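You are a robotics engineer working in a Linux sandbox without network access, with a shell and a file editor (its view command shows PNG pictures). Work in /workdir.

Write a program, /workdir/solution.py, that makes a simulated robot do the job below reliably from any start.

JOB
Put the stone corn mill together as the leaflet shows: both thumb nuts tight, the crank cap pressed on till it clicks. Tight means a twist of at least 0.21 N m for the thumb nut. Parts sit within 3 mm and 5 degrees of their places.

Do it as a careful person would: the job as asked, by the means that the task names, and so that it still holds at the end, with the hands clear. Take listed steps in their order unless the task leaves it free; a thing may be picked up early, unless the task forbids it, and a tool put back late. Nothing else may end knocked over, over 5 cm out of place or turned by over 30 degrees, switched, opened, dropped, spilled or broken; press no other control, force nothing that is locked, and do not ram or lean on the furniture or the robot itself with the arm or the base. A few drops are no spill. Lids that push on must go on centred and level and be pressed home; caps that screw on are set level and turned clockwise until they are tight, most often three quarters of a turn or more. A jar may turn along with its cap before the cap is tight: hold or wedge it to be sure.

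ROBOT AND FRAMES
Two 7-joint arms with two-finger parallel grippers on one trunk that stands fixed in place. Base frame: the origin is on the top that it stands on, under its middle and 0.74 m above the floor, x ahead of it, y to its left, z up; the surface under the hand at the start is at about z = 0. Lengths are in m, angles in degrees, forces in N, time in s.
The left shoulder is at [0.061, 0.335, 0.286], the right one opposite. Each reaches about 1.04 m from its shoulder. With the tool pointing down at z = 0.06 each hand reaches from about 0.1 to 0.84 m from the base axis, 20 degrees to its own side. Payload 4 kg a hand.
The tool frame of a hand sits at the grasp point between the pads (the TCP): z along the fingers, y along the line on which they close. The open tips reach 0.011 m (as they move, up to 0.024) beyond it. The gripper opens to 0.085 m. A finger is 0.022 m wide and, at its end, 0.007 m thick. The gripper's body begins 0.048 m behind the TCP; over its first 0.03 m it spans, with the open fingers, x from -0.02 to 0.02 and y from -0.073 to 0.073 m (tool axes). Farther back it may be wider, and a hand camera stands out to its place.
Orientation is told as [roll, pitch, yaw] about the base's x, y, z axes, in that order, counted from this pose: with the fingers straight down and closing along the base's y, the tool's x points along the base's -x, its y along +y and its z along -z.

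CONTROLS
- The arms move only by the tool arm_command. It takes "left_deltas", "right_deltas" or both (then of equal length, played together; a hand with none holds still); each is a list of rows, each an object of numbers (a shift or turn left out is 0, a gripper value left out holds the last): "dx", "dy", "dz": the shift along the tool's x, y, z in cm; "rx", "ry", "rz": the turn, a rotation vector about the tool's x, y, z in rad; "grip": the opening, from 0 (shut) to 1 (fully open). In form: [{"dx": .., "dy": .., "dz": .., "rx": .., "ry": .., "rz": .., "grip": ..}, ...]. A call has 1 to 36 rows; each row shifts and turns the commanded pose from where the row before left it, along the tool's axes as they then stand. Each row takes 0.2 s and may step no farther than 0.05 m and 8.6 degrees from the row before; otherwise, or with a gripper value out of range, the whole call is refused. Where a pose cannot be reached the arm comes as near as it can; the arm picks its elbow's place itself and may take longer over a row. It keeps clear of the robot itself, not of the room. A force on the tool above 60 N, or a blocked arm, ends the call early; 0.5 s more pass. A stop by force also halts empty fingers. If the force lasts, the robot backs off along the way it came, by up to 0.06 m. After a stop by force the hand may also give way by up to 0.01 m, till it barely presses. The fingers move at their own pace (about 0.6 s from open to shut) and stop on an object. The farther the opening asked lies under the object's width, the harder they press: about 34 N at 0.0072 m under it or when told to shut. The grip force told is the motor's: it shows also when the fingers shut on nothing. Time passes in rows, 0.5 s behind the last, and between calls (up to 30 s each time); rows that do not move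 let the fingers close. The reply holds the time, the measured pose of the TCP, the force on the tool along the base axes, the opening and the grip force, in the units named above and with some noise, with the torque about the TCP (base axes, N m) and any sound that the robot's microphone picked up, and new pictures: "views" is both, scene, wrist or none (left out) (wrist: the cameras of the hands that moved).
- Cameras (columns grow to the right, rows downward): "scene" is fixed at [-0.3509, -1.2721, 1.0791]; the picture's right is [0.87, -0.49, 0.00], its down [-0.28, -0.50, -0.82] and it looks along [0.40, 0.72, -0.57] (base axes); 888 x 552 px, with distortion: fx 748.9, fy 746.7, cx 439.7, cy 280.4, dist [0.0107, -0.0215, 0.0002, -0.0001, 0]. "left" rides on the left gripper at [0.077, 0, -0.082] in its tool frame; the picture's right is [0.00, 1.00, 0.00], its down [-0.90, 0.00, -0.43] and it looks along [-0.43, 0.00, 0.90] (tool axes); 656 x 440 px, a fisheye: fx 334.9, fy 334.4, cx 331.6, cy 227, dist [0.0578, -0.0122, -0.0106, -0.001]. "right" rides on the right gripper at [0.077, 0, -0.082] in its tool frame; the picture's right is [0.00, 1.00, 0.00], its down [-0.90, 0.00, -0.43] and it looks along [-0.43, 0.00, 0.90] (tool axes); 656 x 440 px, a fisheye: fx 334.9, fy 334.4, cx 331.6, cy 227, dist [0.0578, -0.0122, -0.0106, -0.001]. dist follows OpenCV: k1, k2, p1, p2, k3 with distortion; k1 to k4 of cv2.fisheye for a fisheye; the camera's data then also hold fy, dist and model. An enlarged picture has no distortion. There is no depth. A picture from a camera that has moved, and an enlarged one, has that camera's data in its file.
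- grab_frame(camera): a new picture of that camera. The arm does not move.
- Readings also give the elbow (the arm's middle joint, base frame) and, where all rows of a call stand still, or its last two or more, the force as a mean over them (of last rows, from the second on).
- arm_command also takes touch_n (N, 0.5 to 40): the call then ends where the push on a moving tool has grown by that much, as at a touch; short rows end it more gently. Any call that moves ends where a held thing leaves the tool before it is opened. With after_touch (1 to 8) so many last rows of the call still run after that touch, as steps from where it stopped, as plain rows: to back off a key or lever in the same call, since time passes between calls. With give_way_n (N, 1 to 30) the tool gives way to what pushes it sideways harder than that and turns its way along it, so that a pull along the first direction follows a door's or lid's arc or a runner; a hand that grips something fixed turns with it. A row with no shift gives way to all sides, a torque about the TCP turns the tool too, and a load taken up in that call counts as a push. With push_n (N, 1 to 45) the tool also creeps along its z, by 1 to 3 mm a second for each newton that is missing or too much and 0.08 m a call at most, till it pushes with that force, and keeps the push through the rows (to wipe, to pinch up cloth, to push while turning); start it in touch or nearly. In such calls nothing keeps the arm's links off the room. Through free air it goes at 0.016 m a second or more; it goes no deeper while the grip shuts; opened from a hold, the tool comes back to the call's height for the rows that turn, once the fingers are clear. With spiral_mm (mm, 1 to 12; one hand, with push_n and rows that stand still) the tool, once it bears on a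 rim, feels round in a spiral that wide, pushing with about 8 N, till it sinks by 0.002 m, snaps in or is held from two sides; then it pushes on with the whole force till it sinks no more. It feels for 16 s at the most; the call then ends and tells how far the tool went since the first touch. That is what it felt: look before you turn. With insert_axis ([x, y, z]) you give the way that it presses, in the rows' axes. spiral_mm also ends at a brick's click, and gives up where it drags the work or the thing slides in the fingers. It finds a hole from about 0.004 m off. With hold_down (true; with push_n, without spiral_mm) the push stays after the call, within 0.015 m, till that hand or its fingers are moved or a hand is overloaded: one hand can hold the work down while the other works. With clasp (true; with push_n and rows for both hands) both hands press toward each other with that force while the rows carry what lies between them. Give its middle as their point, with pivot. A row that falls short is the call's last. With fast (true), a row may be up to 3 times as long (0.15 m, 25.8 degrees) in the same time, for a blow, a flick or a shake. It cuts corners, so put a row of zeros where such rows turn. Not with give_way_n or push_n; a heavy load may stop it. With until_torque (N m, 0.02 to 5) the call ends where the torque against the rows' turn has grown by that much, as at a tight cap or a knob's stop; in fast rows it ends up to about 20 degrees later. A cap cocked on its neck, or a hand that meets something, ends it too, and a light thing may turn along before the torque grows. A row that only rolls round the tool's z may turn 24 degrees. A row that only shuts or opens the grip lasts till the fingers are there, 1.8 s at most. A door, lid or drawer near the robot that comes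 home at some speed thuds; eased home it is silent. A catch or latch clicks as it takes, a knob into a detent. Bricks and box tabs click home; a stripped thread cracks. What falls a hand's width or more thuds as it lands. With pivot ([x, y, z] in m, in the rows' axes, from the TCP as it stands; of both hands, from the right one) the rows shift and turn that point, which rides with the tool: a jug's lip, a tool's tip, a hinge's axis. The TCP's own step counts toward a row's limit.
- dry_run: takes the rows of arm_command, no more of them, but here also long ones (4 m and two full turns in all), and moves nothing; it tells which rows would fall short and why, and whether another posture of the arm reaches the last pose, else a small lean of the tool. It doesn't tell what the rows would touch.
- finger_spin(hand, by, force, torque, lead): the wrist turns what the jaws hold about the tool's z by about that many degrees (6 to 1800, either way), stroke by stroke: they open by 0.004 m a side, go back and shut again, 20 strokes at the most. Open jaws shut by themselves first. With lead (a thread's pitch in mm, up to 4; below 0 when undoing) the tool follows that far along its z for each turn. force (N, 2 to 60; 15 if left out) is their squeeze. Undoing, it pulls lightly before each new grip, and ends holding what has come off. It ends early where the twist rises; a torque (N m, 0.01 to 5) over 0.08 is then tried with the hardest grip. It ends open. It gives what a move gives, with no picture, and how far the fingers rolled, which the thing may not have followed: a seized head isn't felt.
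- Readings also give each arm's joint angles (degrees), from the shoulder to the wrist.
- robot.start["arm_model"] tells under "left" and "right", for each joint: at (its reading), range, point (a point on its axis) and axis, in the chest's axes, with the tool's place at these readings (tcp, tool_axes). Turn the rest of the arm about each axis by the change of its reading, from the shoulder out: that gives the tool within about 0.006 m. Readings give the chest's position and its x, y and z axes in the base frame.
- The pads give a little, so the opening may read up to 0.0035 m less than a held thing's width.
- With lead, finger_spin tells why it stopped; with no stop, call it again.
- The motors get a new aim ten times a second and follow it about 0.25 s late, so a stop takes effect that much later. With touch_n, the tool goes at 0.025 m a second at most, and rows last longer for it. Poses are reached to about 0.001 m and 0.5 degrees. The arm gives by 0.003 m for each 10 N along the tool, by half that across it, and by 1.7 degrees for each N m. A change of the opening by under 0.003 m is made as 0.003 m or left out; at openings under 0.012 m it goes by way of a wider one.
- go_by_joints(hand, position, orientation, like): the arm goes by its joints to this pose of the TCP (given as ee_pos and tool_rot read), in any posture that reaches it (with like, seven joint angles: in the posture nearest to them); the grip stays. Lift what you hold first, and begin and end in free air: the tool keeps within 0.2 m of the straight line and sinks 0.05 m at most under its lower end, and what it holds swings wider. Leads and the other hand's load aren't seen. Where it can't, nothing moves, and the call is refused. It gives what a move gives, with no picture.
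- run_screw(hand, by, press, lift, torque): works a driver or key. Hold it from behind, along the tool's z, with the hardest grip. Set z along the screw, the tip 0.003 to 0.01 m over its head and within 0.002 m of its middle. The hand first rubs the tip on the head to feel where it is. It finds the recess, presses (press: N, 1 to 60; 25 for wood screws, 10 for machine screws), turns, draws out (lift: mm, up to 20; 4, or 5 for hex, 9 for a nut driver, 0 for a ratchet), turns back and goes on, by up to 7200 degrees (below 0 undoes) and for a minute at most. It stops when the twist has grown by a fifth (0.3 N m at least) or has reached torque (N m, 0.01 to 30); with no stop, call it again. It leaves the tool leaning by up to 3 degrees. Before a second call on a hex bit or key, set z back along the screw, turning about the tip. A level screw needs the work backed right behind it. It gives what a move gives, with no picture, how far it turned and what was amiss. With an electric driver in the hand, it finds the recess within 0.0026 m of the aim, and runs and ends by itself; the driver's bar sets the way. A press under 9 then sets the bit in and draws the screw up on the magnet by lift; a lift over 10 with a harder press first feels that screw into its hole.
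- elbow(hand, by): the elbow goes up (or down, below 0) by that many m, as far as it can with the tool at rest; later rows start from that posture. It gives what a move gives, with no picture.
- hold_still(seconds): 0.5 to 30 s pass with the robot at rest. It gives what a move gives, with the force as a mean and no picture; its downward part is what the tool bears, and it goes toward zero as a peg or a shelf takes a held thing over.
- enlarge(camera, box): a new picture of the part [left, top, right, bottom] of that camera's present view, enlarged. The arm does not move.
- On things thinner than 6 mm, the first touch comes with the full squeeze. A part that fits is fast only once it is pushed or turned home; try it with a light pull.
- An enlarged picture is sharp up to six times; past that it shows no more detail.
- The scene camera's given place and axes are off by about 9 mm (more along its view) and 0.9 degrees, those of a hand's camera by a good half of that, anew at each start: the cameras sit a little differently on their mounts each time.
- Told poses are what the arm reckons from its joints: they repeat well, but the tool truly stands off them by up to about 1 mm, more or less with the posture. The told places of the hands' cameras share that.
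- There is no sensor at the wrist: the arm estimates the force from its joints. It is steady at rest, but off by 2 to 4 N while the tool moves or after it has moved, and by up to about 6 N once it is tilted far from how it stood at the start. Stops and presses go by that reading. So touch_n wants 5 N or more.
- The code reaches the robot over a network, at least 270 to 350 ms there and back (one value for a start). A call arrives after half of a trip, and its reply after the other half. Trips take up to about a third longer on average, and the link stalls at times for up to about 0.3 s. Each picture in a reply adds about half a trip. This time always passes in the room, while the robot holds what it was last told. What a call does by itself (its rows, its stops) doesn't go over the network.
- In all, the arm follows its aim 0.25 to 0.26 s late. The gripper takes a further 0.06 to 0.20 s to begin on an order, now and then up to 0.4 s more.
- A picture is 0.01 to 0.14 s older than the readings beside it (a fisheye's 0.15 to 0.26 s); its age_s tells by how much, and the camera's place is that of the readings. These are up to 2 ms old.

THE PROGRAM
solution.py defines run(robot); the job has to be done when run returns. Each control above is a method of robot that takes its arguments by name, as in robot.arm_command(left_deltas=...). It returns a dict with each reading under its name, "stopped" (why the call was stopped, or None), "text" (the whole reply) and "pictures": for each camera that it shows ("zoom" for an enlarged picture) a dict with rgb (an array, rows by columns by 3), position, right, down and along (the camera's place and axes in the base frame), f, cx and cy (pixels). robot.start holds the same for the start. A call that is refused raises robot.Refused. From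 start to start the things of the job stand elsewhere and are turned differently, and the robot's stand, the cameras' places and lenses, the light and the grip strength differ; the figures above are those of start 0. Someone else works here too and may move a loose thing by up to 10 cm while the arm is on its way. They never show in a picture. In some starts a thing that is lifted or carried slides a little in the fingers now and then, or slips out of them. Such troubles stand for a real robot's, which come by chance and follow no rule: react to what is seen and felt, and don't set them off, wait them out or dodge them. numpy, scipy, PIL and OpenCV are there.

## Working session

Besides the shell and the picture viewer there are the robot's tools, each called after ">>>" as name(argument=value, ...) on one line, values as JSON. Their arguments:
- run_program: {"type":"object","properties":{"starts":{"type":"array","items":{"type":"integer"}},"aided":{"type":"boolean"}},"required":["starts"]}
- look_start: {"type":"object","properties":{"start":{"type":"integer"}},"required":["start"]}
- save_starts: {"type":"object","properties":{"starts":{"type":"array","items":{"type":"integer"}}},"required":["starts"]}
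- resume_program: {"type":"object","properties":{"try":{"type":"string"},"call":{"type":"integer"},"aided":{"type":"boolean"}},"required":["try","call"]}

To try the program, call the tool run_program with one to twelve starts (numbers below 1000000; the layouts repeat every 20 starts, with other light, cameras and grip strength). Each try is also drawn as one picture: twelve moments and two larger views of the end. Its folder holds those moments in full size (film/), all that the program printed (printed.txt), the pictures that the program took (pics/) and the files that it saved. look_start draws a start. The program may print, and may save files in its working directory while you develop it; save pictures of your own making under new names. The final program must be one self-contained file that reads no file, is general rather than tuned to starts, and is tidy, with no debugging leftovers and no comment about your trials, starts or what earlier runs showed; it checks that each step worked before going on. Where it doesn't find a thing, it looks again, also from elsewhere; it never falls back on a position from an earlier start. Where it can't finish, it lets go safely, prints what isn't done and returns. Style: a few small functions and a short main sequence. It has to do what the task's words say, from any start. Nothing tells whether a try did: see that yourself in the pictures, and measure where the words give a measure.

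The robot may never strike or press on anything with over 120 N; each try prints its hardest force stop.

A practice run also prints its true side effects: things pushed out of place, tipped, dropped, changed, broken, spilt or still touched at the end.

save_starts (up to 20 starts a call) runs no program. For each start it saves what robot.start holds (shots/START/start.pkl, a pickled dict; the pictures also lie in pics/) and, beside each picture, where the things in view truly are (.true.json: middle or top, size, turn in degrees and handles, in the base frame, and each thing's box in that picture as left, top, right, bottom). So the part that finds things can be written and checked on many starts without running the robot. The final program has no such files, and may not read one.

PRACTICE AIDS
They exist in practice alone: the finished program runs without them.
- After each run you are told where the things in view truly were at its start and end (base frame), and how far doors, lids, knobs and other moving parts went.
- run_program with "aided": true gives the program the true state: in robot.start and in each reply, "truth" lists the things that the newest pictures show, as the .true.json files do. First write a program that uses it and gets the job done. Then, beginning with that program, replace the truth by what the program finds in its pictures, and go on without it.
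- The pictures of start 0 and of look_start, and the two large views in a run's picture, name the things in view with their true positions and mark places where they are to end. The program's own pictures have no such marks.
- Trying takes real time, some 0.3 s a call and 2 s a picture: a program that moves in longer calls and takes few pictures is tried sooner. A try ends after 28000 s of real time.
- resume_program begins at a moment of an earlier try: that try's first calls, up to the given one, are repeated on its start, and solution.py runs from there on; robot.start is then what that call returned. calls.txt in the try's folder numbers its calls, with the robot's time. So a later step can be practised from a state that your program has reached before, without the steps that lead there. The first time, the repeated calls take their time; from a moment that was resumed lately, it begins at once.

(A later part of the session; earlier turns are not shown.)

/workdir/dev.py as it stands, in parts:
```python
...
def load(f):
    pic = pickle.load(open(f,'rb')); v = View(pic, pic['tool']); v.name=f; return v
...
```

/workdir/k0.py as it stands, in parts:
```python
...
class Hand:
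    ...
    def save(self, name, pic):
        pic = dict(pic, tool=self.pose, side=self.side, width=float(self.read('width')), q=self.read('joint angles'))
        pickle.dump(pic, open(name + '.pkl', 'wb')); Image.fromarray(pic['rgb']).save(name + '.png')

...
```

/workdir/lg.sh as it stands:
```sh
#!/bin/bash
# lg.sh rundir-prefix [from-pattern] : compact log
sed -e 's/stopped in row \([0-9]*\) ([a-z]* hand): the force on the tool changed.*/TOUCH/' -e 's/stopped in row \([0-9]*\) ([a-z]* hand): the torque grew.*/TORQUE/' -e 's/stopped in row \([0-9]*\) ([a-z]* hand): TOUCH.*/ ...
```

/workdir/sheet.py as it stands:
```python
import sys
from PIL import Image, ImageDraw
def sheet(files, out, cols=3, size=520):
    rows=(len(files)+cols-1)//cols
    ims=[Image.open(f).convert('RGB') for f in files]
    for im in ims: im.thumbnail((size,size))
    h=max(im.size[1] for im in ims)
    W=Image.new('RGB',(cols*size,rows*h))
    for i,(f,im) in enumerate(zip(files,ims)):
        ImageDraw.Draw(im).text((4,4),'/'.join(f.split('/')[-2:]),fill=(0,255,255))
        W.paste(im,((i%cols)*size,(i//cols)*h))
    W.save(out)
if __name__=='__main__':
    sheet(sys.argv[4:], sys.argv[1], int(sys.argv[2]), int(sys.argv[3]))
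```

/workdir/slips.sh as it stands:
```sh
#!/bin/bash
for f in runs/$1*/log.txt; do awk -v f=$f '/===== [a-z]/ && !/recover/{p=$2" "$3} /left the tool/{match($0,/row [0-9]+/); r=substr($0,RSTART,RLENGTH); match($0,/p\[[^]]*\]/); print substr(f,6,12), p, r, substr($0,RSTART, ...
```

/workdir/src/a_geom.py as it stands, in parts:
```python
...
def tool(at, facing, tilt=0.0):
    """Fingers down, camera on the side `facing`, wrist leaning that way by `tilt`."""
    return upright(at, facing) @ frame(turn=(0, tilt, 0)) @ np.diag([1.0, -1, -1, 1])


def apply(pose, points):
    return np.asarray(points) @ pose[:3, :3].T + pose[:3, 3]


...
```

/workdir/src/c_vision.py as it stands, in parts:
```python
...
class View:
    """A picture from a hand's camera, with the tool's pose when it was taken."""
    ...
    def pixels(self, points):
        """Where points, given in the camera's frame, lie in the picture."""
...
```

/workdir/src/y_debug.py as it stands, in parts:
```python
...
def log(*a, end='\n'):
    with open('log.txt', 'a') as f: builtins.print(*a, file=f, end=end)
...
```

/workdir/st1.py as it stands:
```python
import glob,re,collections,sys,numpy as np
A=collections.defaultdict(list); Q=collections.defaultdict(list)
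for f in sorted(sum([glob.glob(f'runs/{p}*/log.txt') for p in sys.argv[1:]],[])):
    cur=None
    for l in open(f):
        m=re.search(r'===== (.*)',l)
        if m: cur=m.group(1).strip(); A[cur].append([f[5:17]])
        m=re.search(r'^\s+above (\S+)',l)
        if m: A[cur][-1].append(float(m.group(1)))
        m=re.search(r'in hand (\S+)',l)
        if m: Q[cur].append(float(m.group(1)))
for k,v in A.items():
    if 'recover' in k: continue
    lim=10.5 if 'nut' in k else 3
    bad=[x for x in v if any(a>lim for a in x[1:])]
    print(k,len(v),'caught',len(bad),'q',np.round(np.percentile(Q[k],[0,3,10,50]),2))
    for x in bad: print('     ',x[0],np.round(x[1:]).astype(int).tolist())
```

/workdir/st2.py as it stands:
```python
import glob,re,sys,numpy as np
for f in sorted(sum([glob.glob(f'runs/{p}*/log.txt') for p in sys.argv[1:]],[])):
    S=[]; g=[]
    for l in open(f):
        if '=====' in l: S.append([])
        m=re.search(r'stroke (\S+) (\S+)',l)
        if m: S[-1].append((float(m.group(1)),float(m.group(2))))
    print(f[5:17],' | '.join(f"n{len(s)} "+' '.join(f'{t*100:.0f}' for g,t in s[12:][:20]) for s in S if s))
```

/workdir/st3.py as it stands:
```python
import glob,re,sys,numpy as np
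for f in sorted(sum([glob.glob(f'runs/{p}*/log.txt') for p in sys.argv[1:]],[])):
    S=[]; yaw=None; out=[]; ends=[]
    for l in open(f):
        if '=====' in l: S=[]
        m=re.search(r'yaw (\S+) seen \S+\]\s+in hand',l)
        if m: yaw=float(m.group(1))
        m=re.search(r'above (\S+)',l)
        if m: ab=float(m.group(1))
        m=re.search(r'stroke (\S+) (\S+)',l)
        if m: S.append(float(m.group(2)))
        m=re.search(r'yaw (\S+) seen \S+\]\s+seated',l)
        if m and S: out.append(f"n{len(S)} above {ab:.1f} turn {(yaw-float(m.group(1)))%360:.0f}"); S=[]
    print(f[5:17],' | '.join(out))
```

```bash
cd /workdir; ./slips.sh 039 | cut -c1-160; python3 st3.py 039; python3 st1.py 039 | cut -c1-200; for f in runs/039*/log.txt; do awk -v f=$f '/===== [a-z]/{p=$2} /seated/ && (p=="upper" || p=="lower") {match($0,/true-seen \[[^]]*\]/); a=substr($0,RSTART+10,RLENGTH-10); match($0,/seated [^]]*\]/); printf "%s %s t-s %s %s | ", substr(f,15,3), p, a, substr($0,RSTART+7,RLENGTH-7)} END{print ""}' $f; done
```

```text
039_start312 hopper  SLID in hand 0.71 [-2.17, -0.39, 4.56] true-seen [0.3, -0.6, 0.9] tilt 4
039_start313 PRINT the sleeve has shifted in the fingers
       NOW spacer sleeve [0.323, 0.156, 0.104] yaw -58.0 tilt 0
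       NOW spacer sleeve [0.322, -0.035, 0.192] yaw -173.0 tilt 0
039_start313 PRINT the sleeve has shifted in the fingers
       NOW spacer sleeve [0.323, 0.156, 0.104] yaw -58.0 tilt 0
       NOW spacer sleeve [0.322, -0.036, 0.192] yaw -173.0 tilt 0
039_start313 PRINT the sleeve has shifted in the fingers
       NOW spacer sleeve [0.323, 0.156, 0.104] yaw -58.0 tilt 0
       NOW spacer sleeve [0.321, -0.035, 0.192] yaw -173.0 tilt 0
039_start313 PRINT the sleeve has shifted in the fingers
       NOW spacer sleeve [0.323, 0.156, 0.104] yaw -58.0 tilt 0
       NOW spacer sleeve [0.322, -0.036, 0.192] yaw -173.0 tilt 0
039_start314 PRINT the cap has shifted in the fingers
       NOW crank cap [0.373, -0.04, 0.237] yaw -162.0 tilt 0
039_start320 worm  row 5 p[502.6, -19.5, 212.6]
       NOW feed worm [0.492, 0.007, 0.023] yaw 20.0 tilt 90
039_start320 PRINT the worm is not where it was
       NOW feed worm [0.492, 0.007, 0.023] yaw 20.0 tilt 90
039_start320 PRINT the worm is not where it was
       NOW feed worm [0.492, 0.007, 0.023] yaw 20.0 tilt 90
039_start320 PRINT the worm is not where it was
       NOW feed worm [0.492, 0.007, 0.023] yaw 20.0 tilt 90
039_start320 PRINT the worm is not where it was
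039_start320 PRINT gave up on the worm
039_start320 PRINT not fitted: worm, sleeve, sleeve, hopper, thumb nut, thumb nut, crank, cap
039_start322 hopper  SLID in hand 0.8 [-0.89, -0.6, 4.57] true-seen [0.3, -0.1, -0.0] tilt 1
039_start323 pan  row 4 p[388.9, 376.0, 56.3]
       NOW masa pan [0.389, 0.376, 0.027] yaw -83.0 tilt 0
039_start323 PRINT the thumb nut is not in the fingers
       NOW thumb nut [0.386, -0.326, 0.021] yaw -83.0 tilt 0
       NOW thumb nut [0.215, -0.357, 0.021] yaw 82.0 tilt 0
039_start312 n18 above 8.1 turn 26 | n19 above 7.9 turn 26
039_start313 n17 above 8.0 turn 25 | n17 above 7.9 turn 26
039_start314 n18 above 7.6 turn 25 | n20 above 7.7 turn 19
039_start315 n21 above 7.9 turn 27 | n18 above 8.0 turn 24
039_start316 n16 above 7.8 turn 22 | n16 above 7.8 turn 26
039_start317 n29 above 8.0 turn 25 | n28 above 7.9 turn 24
039_start318 n22 above 7.8 turn 27 | n18 above 7.9 turn 23
039_start319 n24 above 7.9 turn 25 | n29 above 8.0 turn 27
039_start320 
039_start321 n26 above 7.6 turn 24 | n27 above 7.0 turn 27
039_start322 n27 above 7.3 turn 24 | n21 above 8.2 turn 21
039_start323 n26 above 8.2 turn 25 | n28 above 7.4 turn 27
pan 13 caught 0 q [0.59 0.61 0.66 0.7 ]
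spindle 12 caught 0 q [0.73 0.73 0.73 0.82]
lower stone 12 caught 0 q [0.75 0.76 0.77 0.79]
upper stone 12 caught 0 q [0.83 0.84 0.85 0.87]
worm 16 caught 0 q [0.8  0.81 0.84 0.9 ]
sleeve 26 caught 3 q [0.24 0.24 0.25 0.61]
      039_start315 [41, 0]
      039_start316 [56, 56, 0]
      039_start319 [55, 1]
hopper 11 caught 1 q [0.68 0.69 0.71 0.75]
      039_start322 [4]
thumb nut 23 caught 2 q [0.59 0.6  0.61 0.68]
      039_start318 [14, 8]
      039_start321 [15, 15, 7]
crank 11 caught 0 q [0.39 0.42 0.46 0.52]
cap 12 caught 0 q [0.2  0.22 0.28 0.45]
312 lower t-s [0.5, 1.2, 0.6] 0.79 [0.89, 0.83, -0.6] | 312 upper t-s [0.0, 0.5, 1.0] 0.79 [2.4, -0.44, -0.98] | 
313 lower t-s [-0.2, -0.3, 0.2] 0.82 [1.9, -1.37, -0.18] | 313 upper t-s [-0.1, 0.5, 0.4] 0.76 [0.78, -0.16, -0.42] | 
314 lower t-s [-0.2, 0.1, -0.3] 0.82 [0.96, -1.16, 0.27] | 314 upper t-s [0.5, 0.4, 0.2] 0.81 [1.3, 0.61, -0.17] | 
315 lower t-s [0.2, -0.1, -0.0] 0.78 [1.58, 0.09, 0.01] | 315 upper t-s [-0.3, -0.0, 0.3] 0.82 [2.07, 1.02, -0.29] | 
316 lower t-s [-0.1, -0.2, 0.6] 0.83 [1.52, 0.07, -0.6] | 316 upper t-s [-0.2, -0.9, 0.9] 0.85 [-0.29, -0.26, -0.89] | 
317 lower t-s [1.0, 0.2, -0.1] 0.8 [1.4, -0.12, 0.11] | 317 upper t-s [-0.2, -0.5, -0.0] 0.82 [3.49, 0.85, 0.03] | 
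318 lower t-s [0.5, 0.4, 0.3] 0.79 [1.1, -0.43, -0.26] | 318 upper t-s [-0.6, 0.1, 0.7] 0.8 [1.24, 0.93, -0.66] | 
319 lower t-s [-0.6, 0.2, 0.3] 0.83 [1.36, -0.64, -0.28] | 319 upper t-s [-0.2, 0.1, 0.2] 0.84 [2.01, 0.41, -0.24] | 
320 lower t-s [-0.2, 0.6, -0.1] 0.8 [1.6, -0.46, 0.14] | 320 upper t-s [0.8, 0.2, 0.8] 0.81 [0.6, 0.95, -0.76] | 
321 lower t-s [-0.4, -0.1, 0.3] 0.81 [1.29, -0.01, -0.3] | 321 upper t-s [0.0, 0.1, 0.8] 0.8 [2.47, -0.8, -0.82] | 
322 lower t-s [-0.1, 0.1, 0.2] 0.83 [1.0, -0.47, -0.23] | 322 upper t-s [-0.1, -0.2, 0.5] 0.81 [1.01, 0.79, -0.47] | 
323 lower t-s [0.7, 0.1, 0.1] 0.82 [2.07, -0.29, -0.07] | 323 upper t-s [0.7, 0.2, 0.5] 0.81 [2.08, 0.64, -0.5] | 
```

```bash
cd /workdir && python3 st2.py 039 | cut -c1-200; grep -h "in hand 0.2\|in hand 0.1" runs/039_start31[34]/log.txt | cut -c1-130;  W=200 ./lg.sh 039_start317 '===== upper' | awk '/===== worm/{exit} 1' | tail -9
```

```text
039_start312 n18 50 13 50 50 22 50 | n19 50 50 6 50 25 11 50
039_start313 n17 50 50 15 50 50 | n17 50 50 50 40 50
039_start314 n18 31 22 13 50 50 50 | n20 -2 19 6 3 3 50 50 50
039_start315 n21 40 50 23 4 50 32 15 3 50 | n18 50 50 50 15 3 50
039_start316 n16 50 50 50 50 | n16 50 50 50 50
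039_start317 n29 3 9 0 14 7 0 27 16 7 -2 34 14 13 2 25 24 14 | n28 16 29 5 -5 29 50 10 1 50 13 9 2 28 20 14 50
039_start318 n22 14 26 1 18 36 19 50 -1 50 50 | n18 32 50 10 10 50 50
039_start319 n24 -2 -7 -8 10 -13 34 18 50 0 50 26 50 | n29 -6 -7 -7 0 1 35 18 15 4 25 28 18 8 8 27 17 11
039_start320 
039_start321 n26 5 3 25 22 50 4 48 25 16 7 21 28 10 50 | n27 22 18 11 -13 25 23 24 -15 50 23 22 19 22 20 32
039_start322 n27 27 18 10 8 6 16 50 8 1 50 12 9 -13 22 23 | n21 50 4 50 26 12 5 8 50 50
039_start323 n26 6 11 5 50 50 -3 31 15 18 3 39 27 18 50 | n28 10 10 50 15 14 50 31 26 11 13 24 21 20 10 7 23
    (o154) [true-seen [0.2, -0.3, -0.3] tilt 0 yaw -173 seen 15]    in hand 0.25 [-0.05, -0.66, -0.13] [-0.05, -0.28, -0.2]
    (o159) [true-seen [-0.1, -1.2, 0.2] tilt 0 yaw 172 seen 0]    in hand 0.16 [-0.1, -0.52, -0.03] [-0.06, -0.28, -0.16]
    (o192) [true-seen [0.9, -0.5, -0.3] tilt 0 yaw -173 seen 15]    in hand 0.25 [-0.04, 0.11, 0.04] [-0.05, -0.35, -0.02]
    (o230) [true-seen [-0.3, 0.1, 0.2] tilt 0 yaw -173 seen 15]    in hand 0.24 [-0.11, 0.1, -0.17] [0.14, 0.36, 0.02]
    (o269) [true-seen [-0.3, -0.4, -0.0] tilt 0 yaw -173 seen 15]    in hand 0.24 [-0.08, 0.13, -0.13] [-0.0, 0.19, -0.0]
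    (o274) [true-seen [1.0, -2.1, 1.7] tilt 0 yaw 172 seen 0]    in hand 0.25 [-1.65, 0.04, 2.1] [-0.03, -0.7, -0.02]
    (o307) [true-seen [0.9, -0.7, -0.4] tilt 0 yaw -173 seen 15]    in hand 0.27 [-0.09, 0.06, 0.09] [0.09, -0.77, -0.01]
    (o396) [true-seen [-0.9, -0.8, -0.3] tilt 0 yaw -162 seen 30]    in hand 0.2 [-0.31, -0.25, -0.36] [0.04, -0.55, -0.07]
    (o401) [true-seen [-1.0, -0.5, -0.1] tilt 0 yaw 168 seen 0]    in hand 0.25 [-0.35, -0.26, -0.32] [0.04, -0.45, -0.07]
#110 t307 r  p[374.9,-145.0,276.0] d[0.5,0.9,0.1] F[-1,2,-5] w51.2 ey-0.20  
    (o111) [true-seen [-0.0,-0.9,-0.4] tilt 1 yaw -54 seen 134]    in hand 0.92 [0.48,-0.22,-0.11] [-0.27,0.25,1.31]
#112 t309 r  p[374.9,-144.6,276.2] d[0.9,1.0,0.2] F[-2,2,-5] w51.2 ey-0.20  
#113 t317 r {'touch_n': 7} p[375.9,-144.8,170.3] d[1.6,0.4,1.5] F[-2,1,-4] w51.2 ey-0.20  
#114 t321 r {'touch_n': 7} p[376.5,-144.4,133.4] d[2.2,0.8,60.0] F[-2,-1,-1] w51.2 ey-0.20 TOUCH
    above -0.15
#115 t322 r {'grip': 64.0} p[376.5,-144.4,133.5] d[0.0,0.0,0.1] F[-1,0,2] w63.9 ey-0.20  
#116 t324 r  p[376.9,-144.5,276.5] d[0.4,-0.1,0.3] F[-1,0,0] w63.9 ey-0.20  
    (o117) [true-seen [-0.2,-0.5,-0.0] tilt 0 yaw -54 seen 135]    seated 0.82 [3.49,0.85,0.03] [0.13,0.17,-0.0]
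```

```bash
cd /workdir && python3 sheet.py v/n.png 3 420 runs/039_start313/o154.jpg runs/039_start313/o307.jpg runs/039_start313/o159.jpg runs/039_start314/o396.jpg runs/024_start204/o434.jpg runs/039_start316/$(grep -A14 '===== cap' runs/039_start316/log.txt | grep 'in hand' | head -1 | grep -o 'o[0-9][0-9][0-9]').jpg
```

```text
(no output)
```

View /workdir/v/n.png

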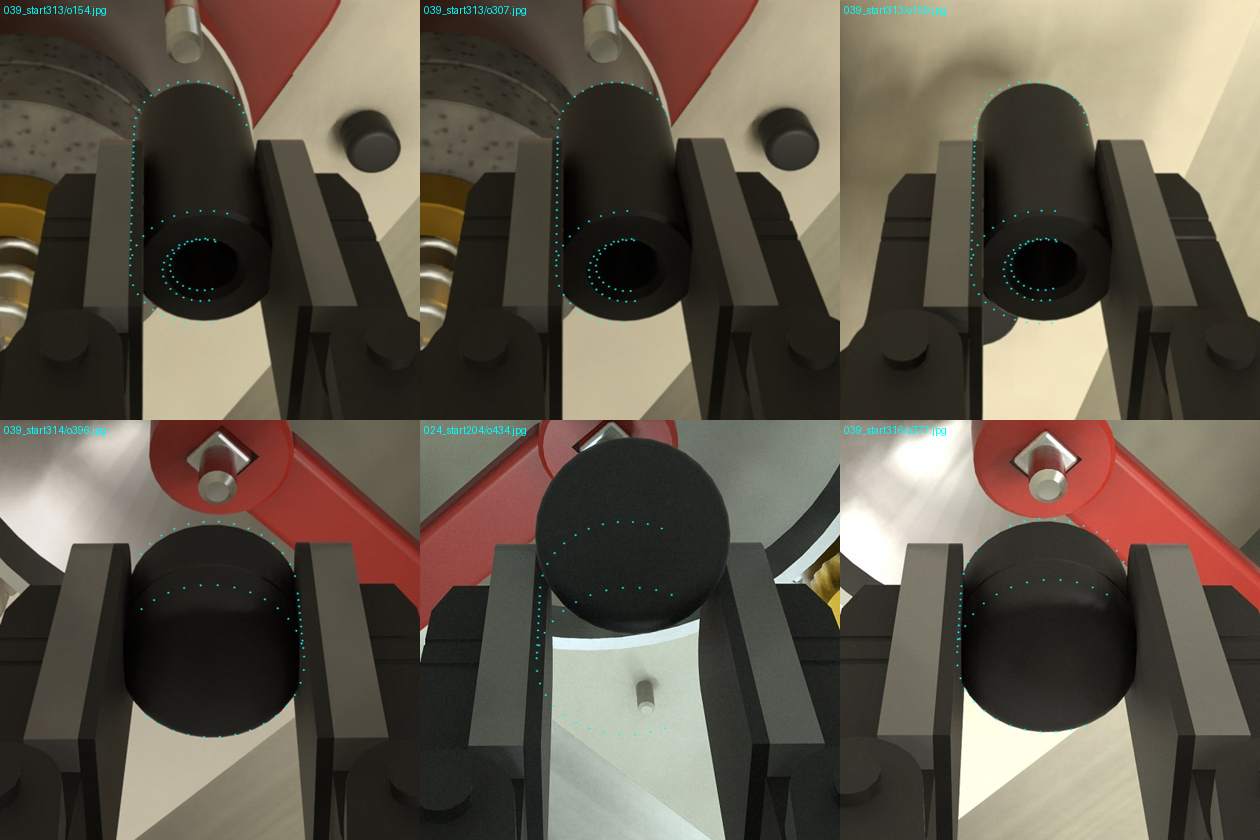

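```bash
cd /workdir && W=170 ./lg.sh 039_start320 '===== worm' | grep -E "=====|== state|found|locate|NOW" | head -24; ls runs/039_start320/v1[2-4]*.pkl | tr '\n' ' '; cat dev.py t11.py | head -60
```

```text
    ===== worm
== state 114 after call 114
    (o118) [true-seen [0.1,0.1,0.0] tilt 0 yaw 131 seen 0]    locate 0.96 [-1.15,0.9] 0.2
NOW feed worm [0.492,0.007,0.023] yaw 20.0 tilt 90
    ===== recover worm
== state 124 after call 124
    found 0.52 [462.0,-302.0,12.0] 90.0
    found 0.34 [332.0,-254.0,12.0] -90.0
    found 0.57 [280.0,-338.0,12.0] 0.0
    found 0.45 [310.0,-396.0,12.0] 0.0
    found 0.55 [224.0,-336.0,12.0] 0.0
    found 0.49 [376.0,-242.0,12.0] 0.0
    found 0.2 None None
    found 0.57 [252.0,-86.0,12.0] 0.0
    found 0.32 [462.0,-302.0,12.0] 90.0
    found 0.45 [332.0,-254.0,12.0] -90.0
    found 0.47 [282.0,-338.0,12.0] 0.0
    found 0.47 [310.0,-396.0,12.0] 0.0
    found 0.57 [376.0,-242.0,12.0] 0.0
    found 0.53 [224.0,-336.0,12.0] 0.0
    found 0.22 [474.0,96.0,12.0] 0.0
    found 0.62 [252.0,-86.0,12.0] 0.0
    ===== worm
== state 159 after call 159
runs/039_start320/v132.pkl runs/039_start320/v134.pkl runs/039_start320/v136.pkl runs/039_start320/v140.pkl runs/039_start320/v142.pkl runs/039_start320/v144.pkl runs/039_start320/v147.pkl runs/039_start320/v149.pkl import sys, glob, pickle, time
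from PIL import Image
for f in sorted(glob.glob('/workdir/src/[a-f]_*.py')): exec(compile(open(f).read(), f, 'exec'))
np.set_printoptions(precision=3, suppress=True, linewidth=200)
from sheet import sheet
def load(f):
    pic = pickle.load(open(f,'rb')); v = View(pic, pic['tool']); v.name=f; return v
def draw(v, shape, pose, name, crop=False):
    im = v.lens['rgb'].copy(); _, px, n = v.trace(shape, pose)
    for u in px: cv2.circle(im,(int(u[0]*8),int(u[1]*8)),7,(0,255,255),-1,cv2.LINE_AA,3)
    Image.fromarray(im).save(name); return name
def note(*a): pass
from t8 import *
import re
def files_for(shape, tag, prefixes=('019','020','022','024')):
    out=[]
    for run in sorted(sum([glob.glob(f'runs/{p}*') for p in prefixes],[])):
        for l in open(run+'/log.txt'):
            if tag in l and '(o' in l:
                f=run+'/f'+l.split('(o')[1][:3]+'.pkl'
                if pickle.load(open(f,'rb'))['shape'][:1]==[shape]: out.append(f)
    return out
def errs(p,d,name):
    ts=[t for t in d['truth'] if t['name']==NAMES[name]]
    if not ts: return None
    mid = apply(p, (0.041 * (name == 'CRANK'), 0, MID[name] / 1000)); t=min(ts,key=lambda t:norm(t['centre']-mid))
    return np.r_[(t['centre']-mid)*1000, wrap(t['yaw']-heading(p),90), t['tilt']-lean(p)]
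V={'cur':([0.001,0.0005,0.0015,1,4,3],(0,)),'x4':([0.001,0.0005,0.0015,4,4,3],(0,)),'x4m':([0.001,0.0005,0.0015,4,4,3],(0,4)),'x3m':([0.001,0.0005,0.0015,3,4,3],(0,3,6)),'x4m2':([0.002,0.001,0.002,4,4,3],(0,4))}
def job3(f):
    F=pickle.load(open(f,'rb')); v,d=loadview(f.replace('/f','/v')); name=F['shape'][0]; shape=globals()[name]
    G=F['guesses'][0]; A=F['axes']; side=np.sign((inv(A)@G)[1,3]); out={}
    for k,(sl,dr) in V.items():
        gs=[A@frame((0,0,s),(side*a,0,0))@inv(A)@G for a in dr for s in (0,0.005)]
        p,q=refine(shape,v,gs,A,sl,0.005); out[k]=(errs(p,d,name),q,turn_of(inv(A)@p@inv(G)@A)*(side,1,1))
    return f,out
if __name__=='__main__':
    R=Pool(2).map(job3,files_for('HOPPER','in hand'))
    for k in V:
        E=np.array([r[1][k][0] for r in R]); q=np.array([r[1][k][1] for r in R])
        print(k,len(E),'rms',np.sqrt((E**2).mean(0)).round(2).tolist(),'max',abs(E).max(0).round(1).tolist(),'q',np.percentile(q,[0,10,50]).round(2).tolist())
    for f,o in R:
        if o['cur'][1]<0.62: print(f[5:],*[(k,o[k][0].round(1).tolist(),round(o[k][1],2),o[k][2].round(1).tolist()) for k in ('cur','x4m')])
```

```bash
cd /workdir && cat t8.py | head -20; python3 - <<'EOF'
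from dev import *
import re
fs=sorted(glob.glob('runs/039_start320/v*.pkl'))
P=np.array([0.492,0.007,0.023]); out=[]
for f in fs:
    n=int(f[-7:-4])
    if n<124 or n>200: continue
    d=pickle.load(open(f,'rb')); v=View(d,d['tool'],d['mount'])
    c=apply(inv(v.tool@v.mount),P); px=v.pixels(c)
    if d.get('model')=='fisheye' and 40<px[0]<616 and 40<px[1]<330 and len(out)<5:
        Image.fromarray(d['rgb']).crop((int(px[0]-50),int(px[1]-50),int(px[0]+50),int(px[1]+50))).resize((400,400),Image.BICUBIC).save(f'/tmp/w{n}.png'); out.append(f'/tmp/w{n}.png')
import os
os.system('python3 sheet.py v/n.png 4 380 '+' '.join(out)+' runs/039_start320/o118.jpg runs/039_start321/$(grep -A14 "===== worm" runs/039_start321/log.txt | grep "in hand" | head -1 | grep -o "o[0-9][0-9][0-9]").jpg')
EOF
```

```text
from dev import *
import glob, pickle, sys, collections
from multiprocessing import Pool
np.set_printoptions(precision=1, suppress=True, linewidth=200)
NAMES = {'PAN': 'masa pan', 'SPINDLE': 'mill spindle', 'HEAD': 'mill spindle', 'LOWER': 'lower millstone', 'UPPER': 'upper millstone', 'WORM': 'feed worm', 'SLEEVE': 'spacer sleeve', 'HOPPER': 'mill hopper', 'NUT': 'thumb nut', 'CRANK': 'mill crank', 'CAP': 'crank cap'}
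MID = {'PAN': 15, 'SPINDLE': 84.5, 'HEAD': 84.5, 'LOWER': 17, 'UPPER': 17.5, 'WORM': 29, 'SLEEVE': 18, 'HOPPER': 23, 'NUT': 8.5, 'CRANK': 22, 'CAP': 8}
def loadview(p):
    d=pickle.load(open(p,'rb')); return View(d,d['tool'],d['mount'],gripper(d['width'])[:7]), d
SL=[[0.002, 0.0005, 0.003, 1, 4, 3],[0.001, 0.0005, 0.003, 1, 4, 3],[0.0006, 0.0005, 0.003, 1, 4, 3],[0.001, 0.0005, 0.0015, 1, 4, 3]]
def job(f):
    F=pickle.load(open(f,'rb')); v,d=loadview(f.replace('/f','/v')); name=F['shape'][0]; shape=globals()[name]
    ts=[t for t in d['truth'] if t['name']==NAMES[name]]
    if not ts: return None
    def err(p):
        mid = apply(p, (0.041 * (name == 'CRANK'), 0, MID[name] / 1000)); return min((t['centre']-mid for t in ts),key=norm)*1000
    G=F['guesses'][:4]
    return f,name,err(G[0]),[[(err(p),q) for p,q in [refine(shape,v,[g],F['axes'],s,0.005) for g in G]] for s in SL]
if __name__=='__main__':
    files=[]
    for run in sorted(glob.glob('runs/019*')+glob.glob('runs/020*')+glob.glob('runs/022*')):
```

View /workdir/v/n.png

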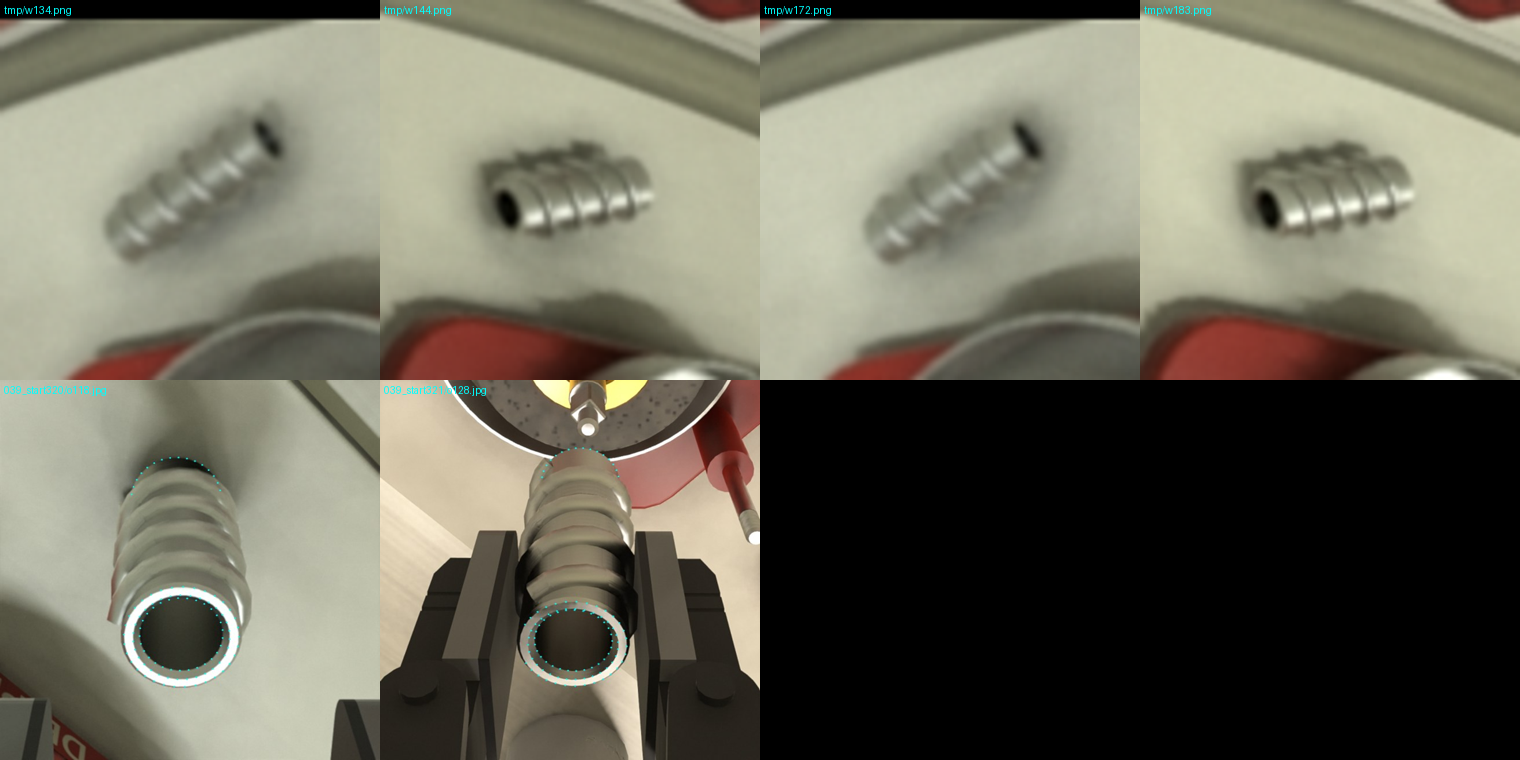

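```bash
cd /workdir && ls && wc -l src/* && cat build.sh final.sh
```

```text
__pycache__
base.py
build.sh
cal0.py
cal1.py
cam0_left.npy
cam0_right.npy
cam1_left_cam.npy
cam1_left_tcp.npy
cam1_right_cam.npy
cam1_right_tcp.npy
dev.py
dims.py
dims2.py
dims3.py
ex1.py
ex2.py
ex3.py
ex4.py
final.sh
final_v1.py
fk.py
hough.py
hough2.py
k0.py
lg.sh
m1.py
m10.py
m2.py
m3.py
m4.py
m5.py
m6.py
m7.py
m8.py
m9.py
mt0.pkl
pics
runs
sheet.py
shots
slips.sh
solution.py
src
src_bak1
src_bak2
src_bak3
st1.py
st2.py
st3.py
st4.py
start0
sv.py
t1.py
t10.py
t10b.py
t11.py
t12.py
t13.py
t14.py
t15.py
t16.py
t17.py
t2.py
t3.py
t4.py
t5.py
t6.py
t7.py
t8.py
t8b.py
t9.py
v
v0.py
  154 src/a_geom.py
   92 src/b_shapes.py
  131 src/c_vision.py
   63 src/c_xsurvey.py
  151 src/d_hand.py
  114 src/e_plan.py
  376 src/f_job.py
   85 src/y_debug.py
 1166 total
#!/bin/bash
# build.sh [main.py] : development build
cat src/[a-h]_*.py src/y_debug.py $1 > solution.py
python3 -m py_compile solution.py
#!/bin/bash
# final.sh : build without the development aids
cat src/[a-h]_*.py | grep -v '^ *note(' > solution.py
python3 -m py_compile solution.py && python3 -m pyflakes solution.py 2>/dev/null; wc -l solution.py
```

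```bash
cd /workdir && cat src/f_job.py
```

```text
# ------------------------------------------------------------------ looking round

def find_foot(views):
    return Survey(views).find(PLATE, (RED, PLATE[0]), [(upright((0, 0, BOARD), yaw), 1) for yaw in range(-20, 21, 5)])


def park(bench, hand):
    """Take a hand out of the way, with the elbow up."""
    rest = tool((0.40, hand.sign * 0.40 - 0.08 + 0.5 * bench.mill[1, 3], 0.34), 0)
    if norm((hand.pose - rest)[:3, 3]) > 0.01:
        bench.travel(hand, rest)
    if abs(hand.read('joint angles')[2]) > 25:
        hand.swing(rest)


def take_turn(bench, hand):
    """Make room for one hand to work."""
    for other in bench.hands:
        if other is not hand or abs(hand.read('joint angles')[2]) > 45:
            park(bench, other)


def calibrate(bench, hand):
    """Find the foot exactly, and the camera's true place on the hand, from views all round the foot."""
    take_turn(bench, hand)
    bench.travel(hand, tool(apply(bench.mill, (0, 0, 0.24)), 0))
    views = [hand.look()]
    hand.mill = find_foot(views)
    if hand.mill is None:
        raise Trouble('the foot is not where it seemed to be')
    for y, turn in ((None, 0), (-STUD, 0), (0, -80), (STUD, 0), (0, 80)):
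        if y is not None:
            at = apply(hand.mill, (0, y * hand.sign / 1000, 0.165))
            bench.travel(hand, tool(at, bearing(at - hand.shoulder) + turn))
            views += [hand.look([solid], hand.mill, 0.012) for solid in FOOT if solid.at[1] * y * hand.sign >= 0]
        mount, mill = hand.mount, hand.mill
        values, quality = fit(FOOT, views, lambda v, view: inv(view.tool @ mount @ frame(v[:3], v[3:6]))
                              @ mill @ upright((*v[6:8], 0), v[8]), [0.005] * 3 + [0.6] * 3 + [0.01, 0.01, 3], 0.015)
        hand.mount, hand.mill = mount @ frame(values[:3], values[3:6]), mill @ upright((*values[6:8], 0), values[8])
        note('calibrate', quality, values[:3] * 1000, values[3:6], hand.mill[:3, 3] * 1000, heading(hand.mill))
    if quality < 0.3:
        raise Trouble('the foot was not recognised')
    bench.mill = hand.mill


def set_up(bench):
    """Find the foot, from elsewhere if need be, and get to know both cameras."""
    for x in (0.36, 0.28, 0.46):
        for hand in bench.hands[::-1]:
            hand.swing(tool((x, 0.3 * hand.sign - 0.03, 0.34), 0))
        bench.mill = find_foot([hand.look() for hand in bench.hands])
        if bench.mill is not None:
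            break
    else:
        raise Trouble('the mill foot was not found')
    for hand in bench.hands[::-1]:
        bench.parts[1].pose = bench.mill @ frame((*np.array(HOLDER) / 1000, 0))
        calibrate(bench, hand)


def survey(bench):
    """Look over the whole board for the loose parts, and again from elsewhere if one is missing."""
    for x, height in ((-0.01, 0.28), (-0.07, 0.24), (0.06, 0.32)):
        views = []
        for hand in sorted(bench.hands, key=lambda hand: hand.sign * hand.pose[1, 3]):
            take_turn(bench, hand)
            hand.set_fingers(0.085)
            for y in (0.04, 0.19, 0.34):
                bench.travel(hand, tool(apply(bench.mill, (x, hand.sign * y, height)), 0))
                views.append(hand.look())
        bench.identify(views)
        if all(part.pose is not None for part in bench.parts):
            return


def locate(hand, shape, pose, turns=(0,), reach=0.008):
    """The exact pose of a thing that stands near that pose, perhaps turned, or None."""
    guesses = [pose @ upright((0, 0, 0), turn) for turn in turns]
    found, quality = refine(shape, hand.look(shape, pose, reach + 0.004), guesses, pose,
                            [reach, reach, 1e-6, 1e-3, 1e-3, 12], reach)
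    note('locate', quality, (found - pose)[:2, 3] * 1000, wrap(heading(found) - heading(pose)))
    return found if quality > 0.3 else None


def seated(hand, part, seat):
    """The part's pose if the camera shows it down on its seat, or None."""
    droop = frame(turn=(0, PLAY * (part.name == 'crank'), 0))
    guesses = [seat @ upright((0, 0, 0), turn) @ droop for turn in part.turns]
    found, quality = refine(part.shape, hand.look(part.shape, guesses[0], 0.008), guesses, seat,
                            [0.002, 0.002, 0.002, 1, 1, 3], 0.005)
    off = (found - seat)[:3, 3]
    note('seated', quality, (inv(hand.mill) @ found)[:3, 3] * 1000 - np.array(part.seat) * (0, 1, 1), turn_of(inv(guesses[0]) @ found))
    return found if quality > 0.35 and abs(off[2]) < 0.003 and norm(off[:2]) < 0.005 else None


# ------------------------------------------------------------------ handling

class Load:
    """A part in a hand."""

    def __init__(self, bench, part, grip, hand, hold):
        """Look at the part closely and close the fingers on it."""
        self.bench, self.part, self.hand = bench, part, hand
        self.width, self.wobble = grip.width / 1000, grip.wobble
        take_turn(bench, hand)
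        hand.set_fingers(self.width + 2 * GAPE)
        tall = max(skin(part.shape)[:, 2].max(), 0.038)
        bench.travel(hand, raised(part.pose @ hold, 0.03 + tall - grip.at[2] / 1000))
        pose = locate(hand, part.shape, part.pose, part.turns)
        if pose is None:
            raise Trouble(f'the {part.name} is not where it was')
        part.pose = pose
        hand.go(raised(pose @ hold, hand.pose[2, 3] - (pose @ hold)[2, 3]))
        if hand.move(pose @ hold, touch_n=10):
            raise Trouble(f'something is in the way of the fingers at the {part.name}')
        hand.set_fingers(0)
        self.grasped = self.held = inv(hand.pose) @ pose  # the part in the tool's frame, at first and at present
        self.held[1, 3] = inv(hold)[1, 3]
        self.check()
        bench.load = self

    @property
    def pose(self):
        return self.hand.pose @ self.held

    def above(self, place):
        return self.pose[2, 3] - place[2, 3]

    def check(self):
        if abs(self.hand.read('width') - self.width + 0.0005) > min(0.004, self.width * 0.6):
            raise Trouble(f'the {self.part.name} is not in the fingers')

    def inspect(self):
        """See how the part sits in the fingers, as it may have slid in them; False if that cannot be made out."""
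        self.check()
        hand, shape, pose = self.hand, self.part.shape, self.hand.pose @ self.grasped
        pads = hand.pose @ frame((0, 0, tip(self.width) - 0.005))
        spare = apply(pose, skin(shape))[:, 2].max() - pads[2, 3]
        shifts = list(product(np.arange(0, max(spare, 0.006), 0.005), self.wobble, self.wobble))
        guesses = [pads @ frame(turn=(droop, 0, 0)) @ inv(pads) @ raised(pose, -slide) @ upright((0, 0, 0), turn)
                   for slide, droop, turn in shifts]
        found, quality = refine(shape, hand.look(shape, pose, 0.012), guesses, pads,
                                [0.001, 0.0005, 0.0015, max(1, *self.wobble), 4, 3], 0.005,
                                [0.04 * any(shift) + 4 * shift[0] for shift in shifts])
        note('in hand', quality, (inv(pads) @ found @ inv(pose) @ pads)[:3, 3] * 1000, turn_of(inv(pads) @ found @ inv(pose) @ pads))
        if quality > 0.25:
            self.held = inv(hand.pose) @ found
        return quality > 0.25

    def carry(self, place):
        self.hand.go(raised(self.hand.aim, 0.045 if self.part.name == 'spindle' else 0.02), step=0.01)
        self.bench.travel(self.hand, place @ inv(self.held), self)

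    def line_up(self, place):
        self.hand.go(raised(place, self.above(place)) @ inv(self.held))

    def sink(self, place):
        """Straight down, until it touches."""
        self.hand.move(raised(self.hand.aim, -self.above(place) - 0.06), step=0.003, touch_n=7)
        note('above', self.above(place) * 1000)
        self.check()

    def release(self, place, rise):
        self.hand.set_fingers(self.width + 2 * GAPE)
        self.part.pose, self.bench.load = place, None
        self.hand.move(raised(self.hand.pose, rise))

    def put_down(self, place):
        self.carry(raised(place, 0.1 if self.part.name == 'spindle' else 0.03))
        self.inspect()
        self.line_up(place)
        self.sink(place)
        self.release(place, 0.05)


def fetch(bench, part):
    """Take a part in its proper grip, after moving it into the open if need be; returns it and its seat."""
    twins = [twin for twin in bench.parts if twin.name == part.name and not twin.home and twin.pose is not None]
    if not twins:
        raise Trouble(f'the {part.name} was not found')
    for _ in range(3):
        for twin in twins:
            part.pose, twin.pose = twin.pose, part.pose
            plan = bench.choose(part, part.grip, lambda hand: seats(part, hand.mill))
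            if plan:
                return Load(bench, part, part.grip, *plan[:2]), plan[2]
        places, grip, twins = bench.free_places(part), part.spare or part.grip, [part]
        plan = bench.choose(part, grip, lambda hand: places)
        if plan is None:
            break
        Load(bench, part, grip, *plan[:2]).put_down(plan[2])
    raise Trouble(f'there is no way to take the {part.name}')


# ------------------------------------------------------------------ the job

def twist(hand, goal, pace):
    """Turn what the fingers hold and let go; returns the twist (N m) that it took in the end."""
    stopped = hand.follow([hand.aim] + hand.line(hand.aim, goal, 0.01, pace), until_torque=HARD)
    holding = hand.read('moment')[2]
    hand.set_fingers(0.036)
    note('twist', holding, hand.read('moment')[2])
    return HARD if 'torque' in stopped else holding - hand.read('moment')[2]


def tighten(load, seat):
    """Run a nut down its stud in half turns, then go on in short, slow strokes until it is tight."""
    hand, middle = load.hand, bearing(seat[:3, 3] - load.hand.shoulder)

    def holding(gap, turn):
        return seat @ upright((0, 0, max(gap, 0)), middle + turn - heading(seat @ inv(load.held))) @ inv(load.held)

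    gap, down, twists = load.above(seat), False, []
    load.bench.load = None  # once on the thread it cannot be put back
    for stroke in range(60):
        start = wrap(heading(hand.pose) - middle)
        end, pace = (start - 45, 1.5) if down else (-90, 8)
        torque = twist(hand, holding(gap - PITCH * (start - end) / 360, end), pace)
        gap -= PITCH * (start - wrap(heading(hand.pose) - middle)) / 360
        note('stroke', gap * 1000, torque)
        if down:
            twists.append(torque)
        if twists.count(HARD) >= 3 or (len(twists) >= 14 and max(twists) > TIGHT):  # weak fingers need many strokes
            return
        down = down or gap < -0.0005 or (gap < 0.002 and torque > TIGHT)
        hand.go(holding(gap, 90 - 9 * (stroke % 4) * down))  # the grip falls on other ribs each time
        hand.set_fingers(0)
        load.check()
    raise Trouble('the thumb nut does not get tight')


def press_home(hand):
    """Press on the cap, harder and harder, until it clicks."""
    for force in (16, 24, 32):
        hand.send([{}] * 8, push_n=force)
        if set(hand.sounds) - {'thud'}:
            return
    raise Trouble('the cap did not click')


def way_on(bench, hand, part, seat):
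    """The seat, lined up with the spindle for the parts that fit it closely."""
    spindle = seats(bench.parts[1], hand.mill)[0]
    if part.name in ('crank', 'cap'):
        hand.go(hand.aim @ frame((0, 0.03, 0)))  # the part would hide the spindle's head
        shape, turns = (HEAD, bench.parts[1].turns) if part.name == 'crank' else (HEAD[1:], (0,))
        head = locate(hand, shape, spindle, turns, 0.005)
        spindle = seat if head is None else head
    elif part.name != 'lower stone':
        return seat
    return upright((*spindle[:2, 3], seat[2, 3]), heading(seat) + wrap(heading(spindle) - heading(seat), 90) * bool(part.yaws))


def slide_on(load, seat, hover):
    """Slide a part down as far as it goes; where it catches, look again and feel for the way."""
    hand, part = load.hand, load.part
    rest = 0.0105 if part.name == 'thumb nut' else 0.003
    for attempt in range(4):
        if not load.inspect():
            raise Trouble(f'the {part.name} has shifted in the fingers')
        way = way_on(load.bench, hand, part, seat)
        load.line_up(way)
        load.sink(way)
        if load.above(seat) > rest:
            load.inspect()
        if load.above(seat) > rest and attempt and part.name != 'hopper':  # that would turn in its grip
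            hand.send([{}], push_n=10, spiral_mm=4, insert_axis=(-hand.pose[2, :3]).tolist())
            load.sink(way)
        if load.above(seat) <= rest:
            return
        hand.move(raised(hand.pose, -load.above(hover)), step=0.005)
    raise Trouble(f'the {part.name} does not go down')


def fit_part(bench, part):
    """One step of the leaflet."""
    load, seat = fetch(bench, part)
    hand, hover = load.hand, raised(seat, part.entry / 1000 + 0.03)
    load.carry(hover)
    hand.sounds.clear()
    slide_on(load, seat, hover)
    if part.name == 'thumb nut':
        tighten(load, seat)
    if part.name == 'cap':
        press_home(hand)
    part.home, bench.load = True, None
    if part.name in ('lower stone', 'crank', 'cap'):
        hand.move(raised(seat, load.above(seat)) @ inv(load.held))
    load.release(seat, -load.above(hover))
    if seated(hand, part, seat) is None:
        raise Trouble(f'the {part.name} does not show on its seat')


def point_crank(bench, crank):
    """Turn the crank, and the spindle with it, until it points as the leaflet shows."""
    plan = bench.choose(crank, crank.grip, lambda hand: seats(crank, hand.mill))
    if plan is None:
        raise Trouble('the crank is out of reach')
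    hand, hold, seat = plan
    take_turn(bench, hand)
    for _ in range(3):
        hand.set_fingers(crank.grip.width / 1000 + 2 * GAPE)
        bench.travel(hand, raised(seat @ hold, 0.055))
        pose = seated(hand, crank, seat)
        if pose is None:
            raise Trouble('the crank does not show on its seat')
        off = wrap(heading(seat) - heading(pose))
        if abs(off) < 2 or hand.move(seat @ hold, touch_n=10):
            return
        hand.set_fingers(0)
        hand.move(*[seat @ upright((0, 0, 0), turn) @ hold for turn in (off + np.sign(off) * PLAY, off)])


def let_go(bench):
    """Put back what a hand still holds, open the fingers and draw them clear."""
    load = bench.load
    if load:
        load.hand.send([{}] * 4)
        load.width = load.hand.read('width')
        if load.width > 0.001:
            load.put_down(load.part.pose)
    bench.load = None
    for hand in bench.hands:
        hand.set_fingers(hand.read('width') + 2 * GAPE)
        hand.move(raised(hand.pose, max(0.28 - hand.pose[2, 3], 0)))


def recover(bench, part):
    """After a mishap: see whether the part is on its seat, and else look over the board afresh."""
    let_go(bench)
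    was_home, part.home = part.home, False
    for hand in bench.hands:
        seat = seats(part, hand.mill)[0]
        if norm((hand.pose - seat)[:2, 3]) < 0.07:
            hand.set_fingers(0.085)
            hand.go(raised(hand.pose, 0.25 - hand.pose[2, 3]))
            part.home = seated(hand, part, seat) is not None and (was_home or part.name not in ('thumb nut', 'cap'))
            part.pose = seat
    if not part.home:
        survey(bench)


def persist(bench, part):
    """Do a step, and set about it anew after a mishap."""
    for attempt in range(5):
        try:
            if attempt:
                recover(bench, part)
            if not part.home:
                fit_part(bench, part)
            return
        except Trouble as trouble:
            print(trouble)
    raise Trouble(f'gave up on the {part.name}')


def run(robot):
    bench = Bench(robot)
    try:
        set_up(bench)
        survey(bench)
        for part in bench.parts:
            persist(bench, part)
        point_crank(bench, bench.parts[-2])
    except Trouble as trouble:
        print(trouble)
    try:
        let_go(bench)
        for hand in bench.hands if bench.mill is not None else []:
            park(bench, hand)
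    except Trouble as trouble:
        print(trouble)
    undone = [part.name for part in bench.parts if not part.home]
    print('not fitted: ' + ', '.join(undone) if undone else 'the mill is assembled')
```

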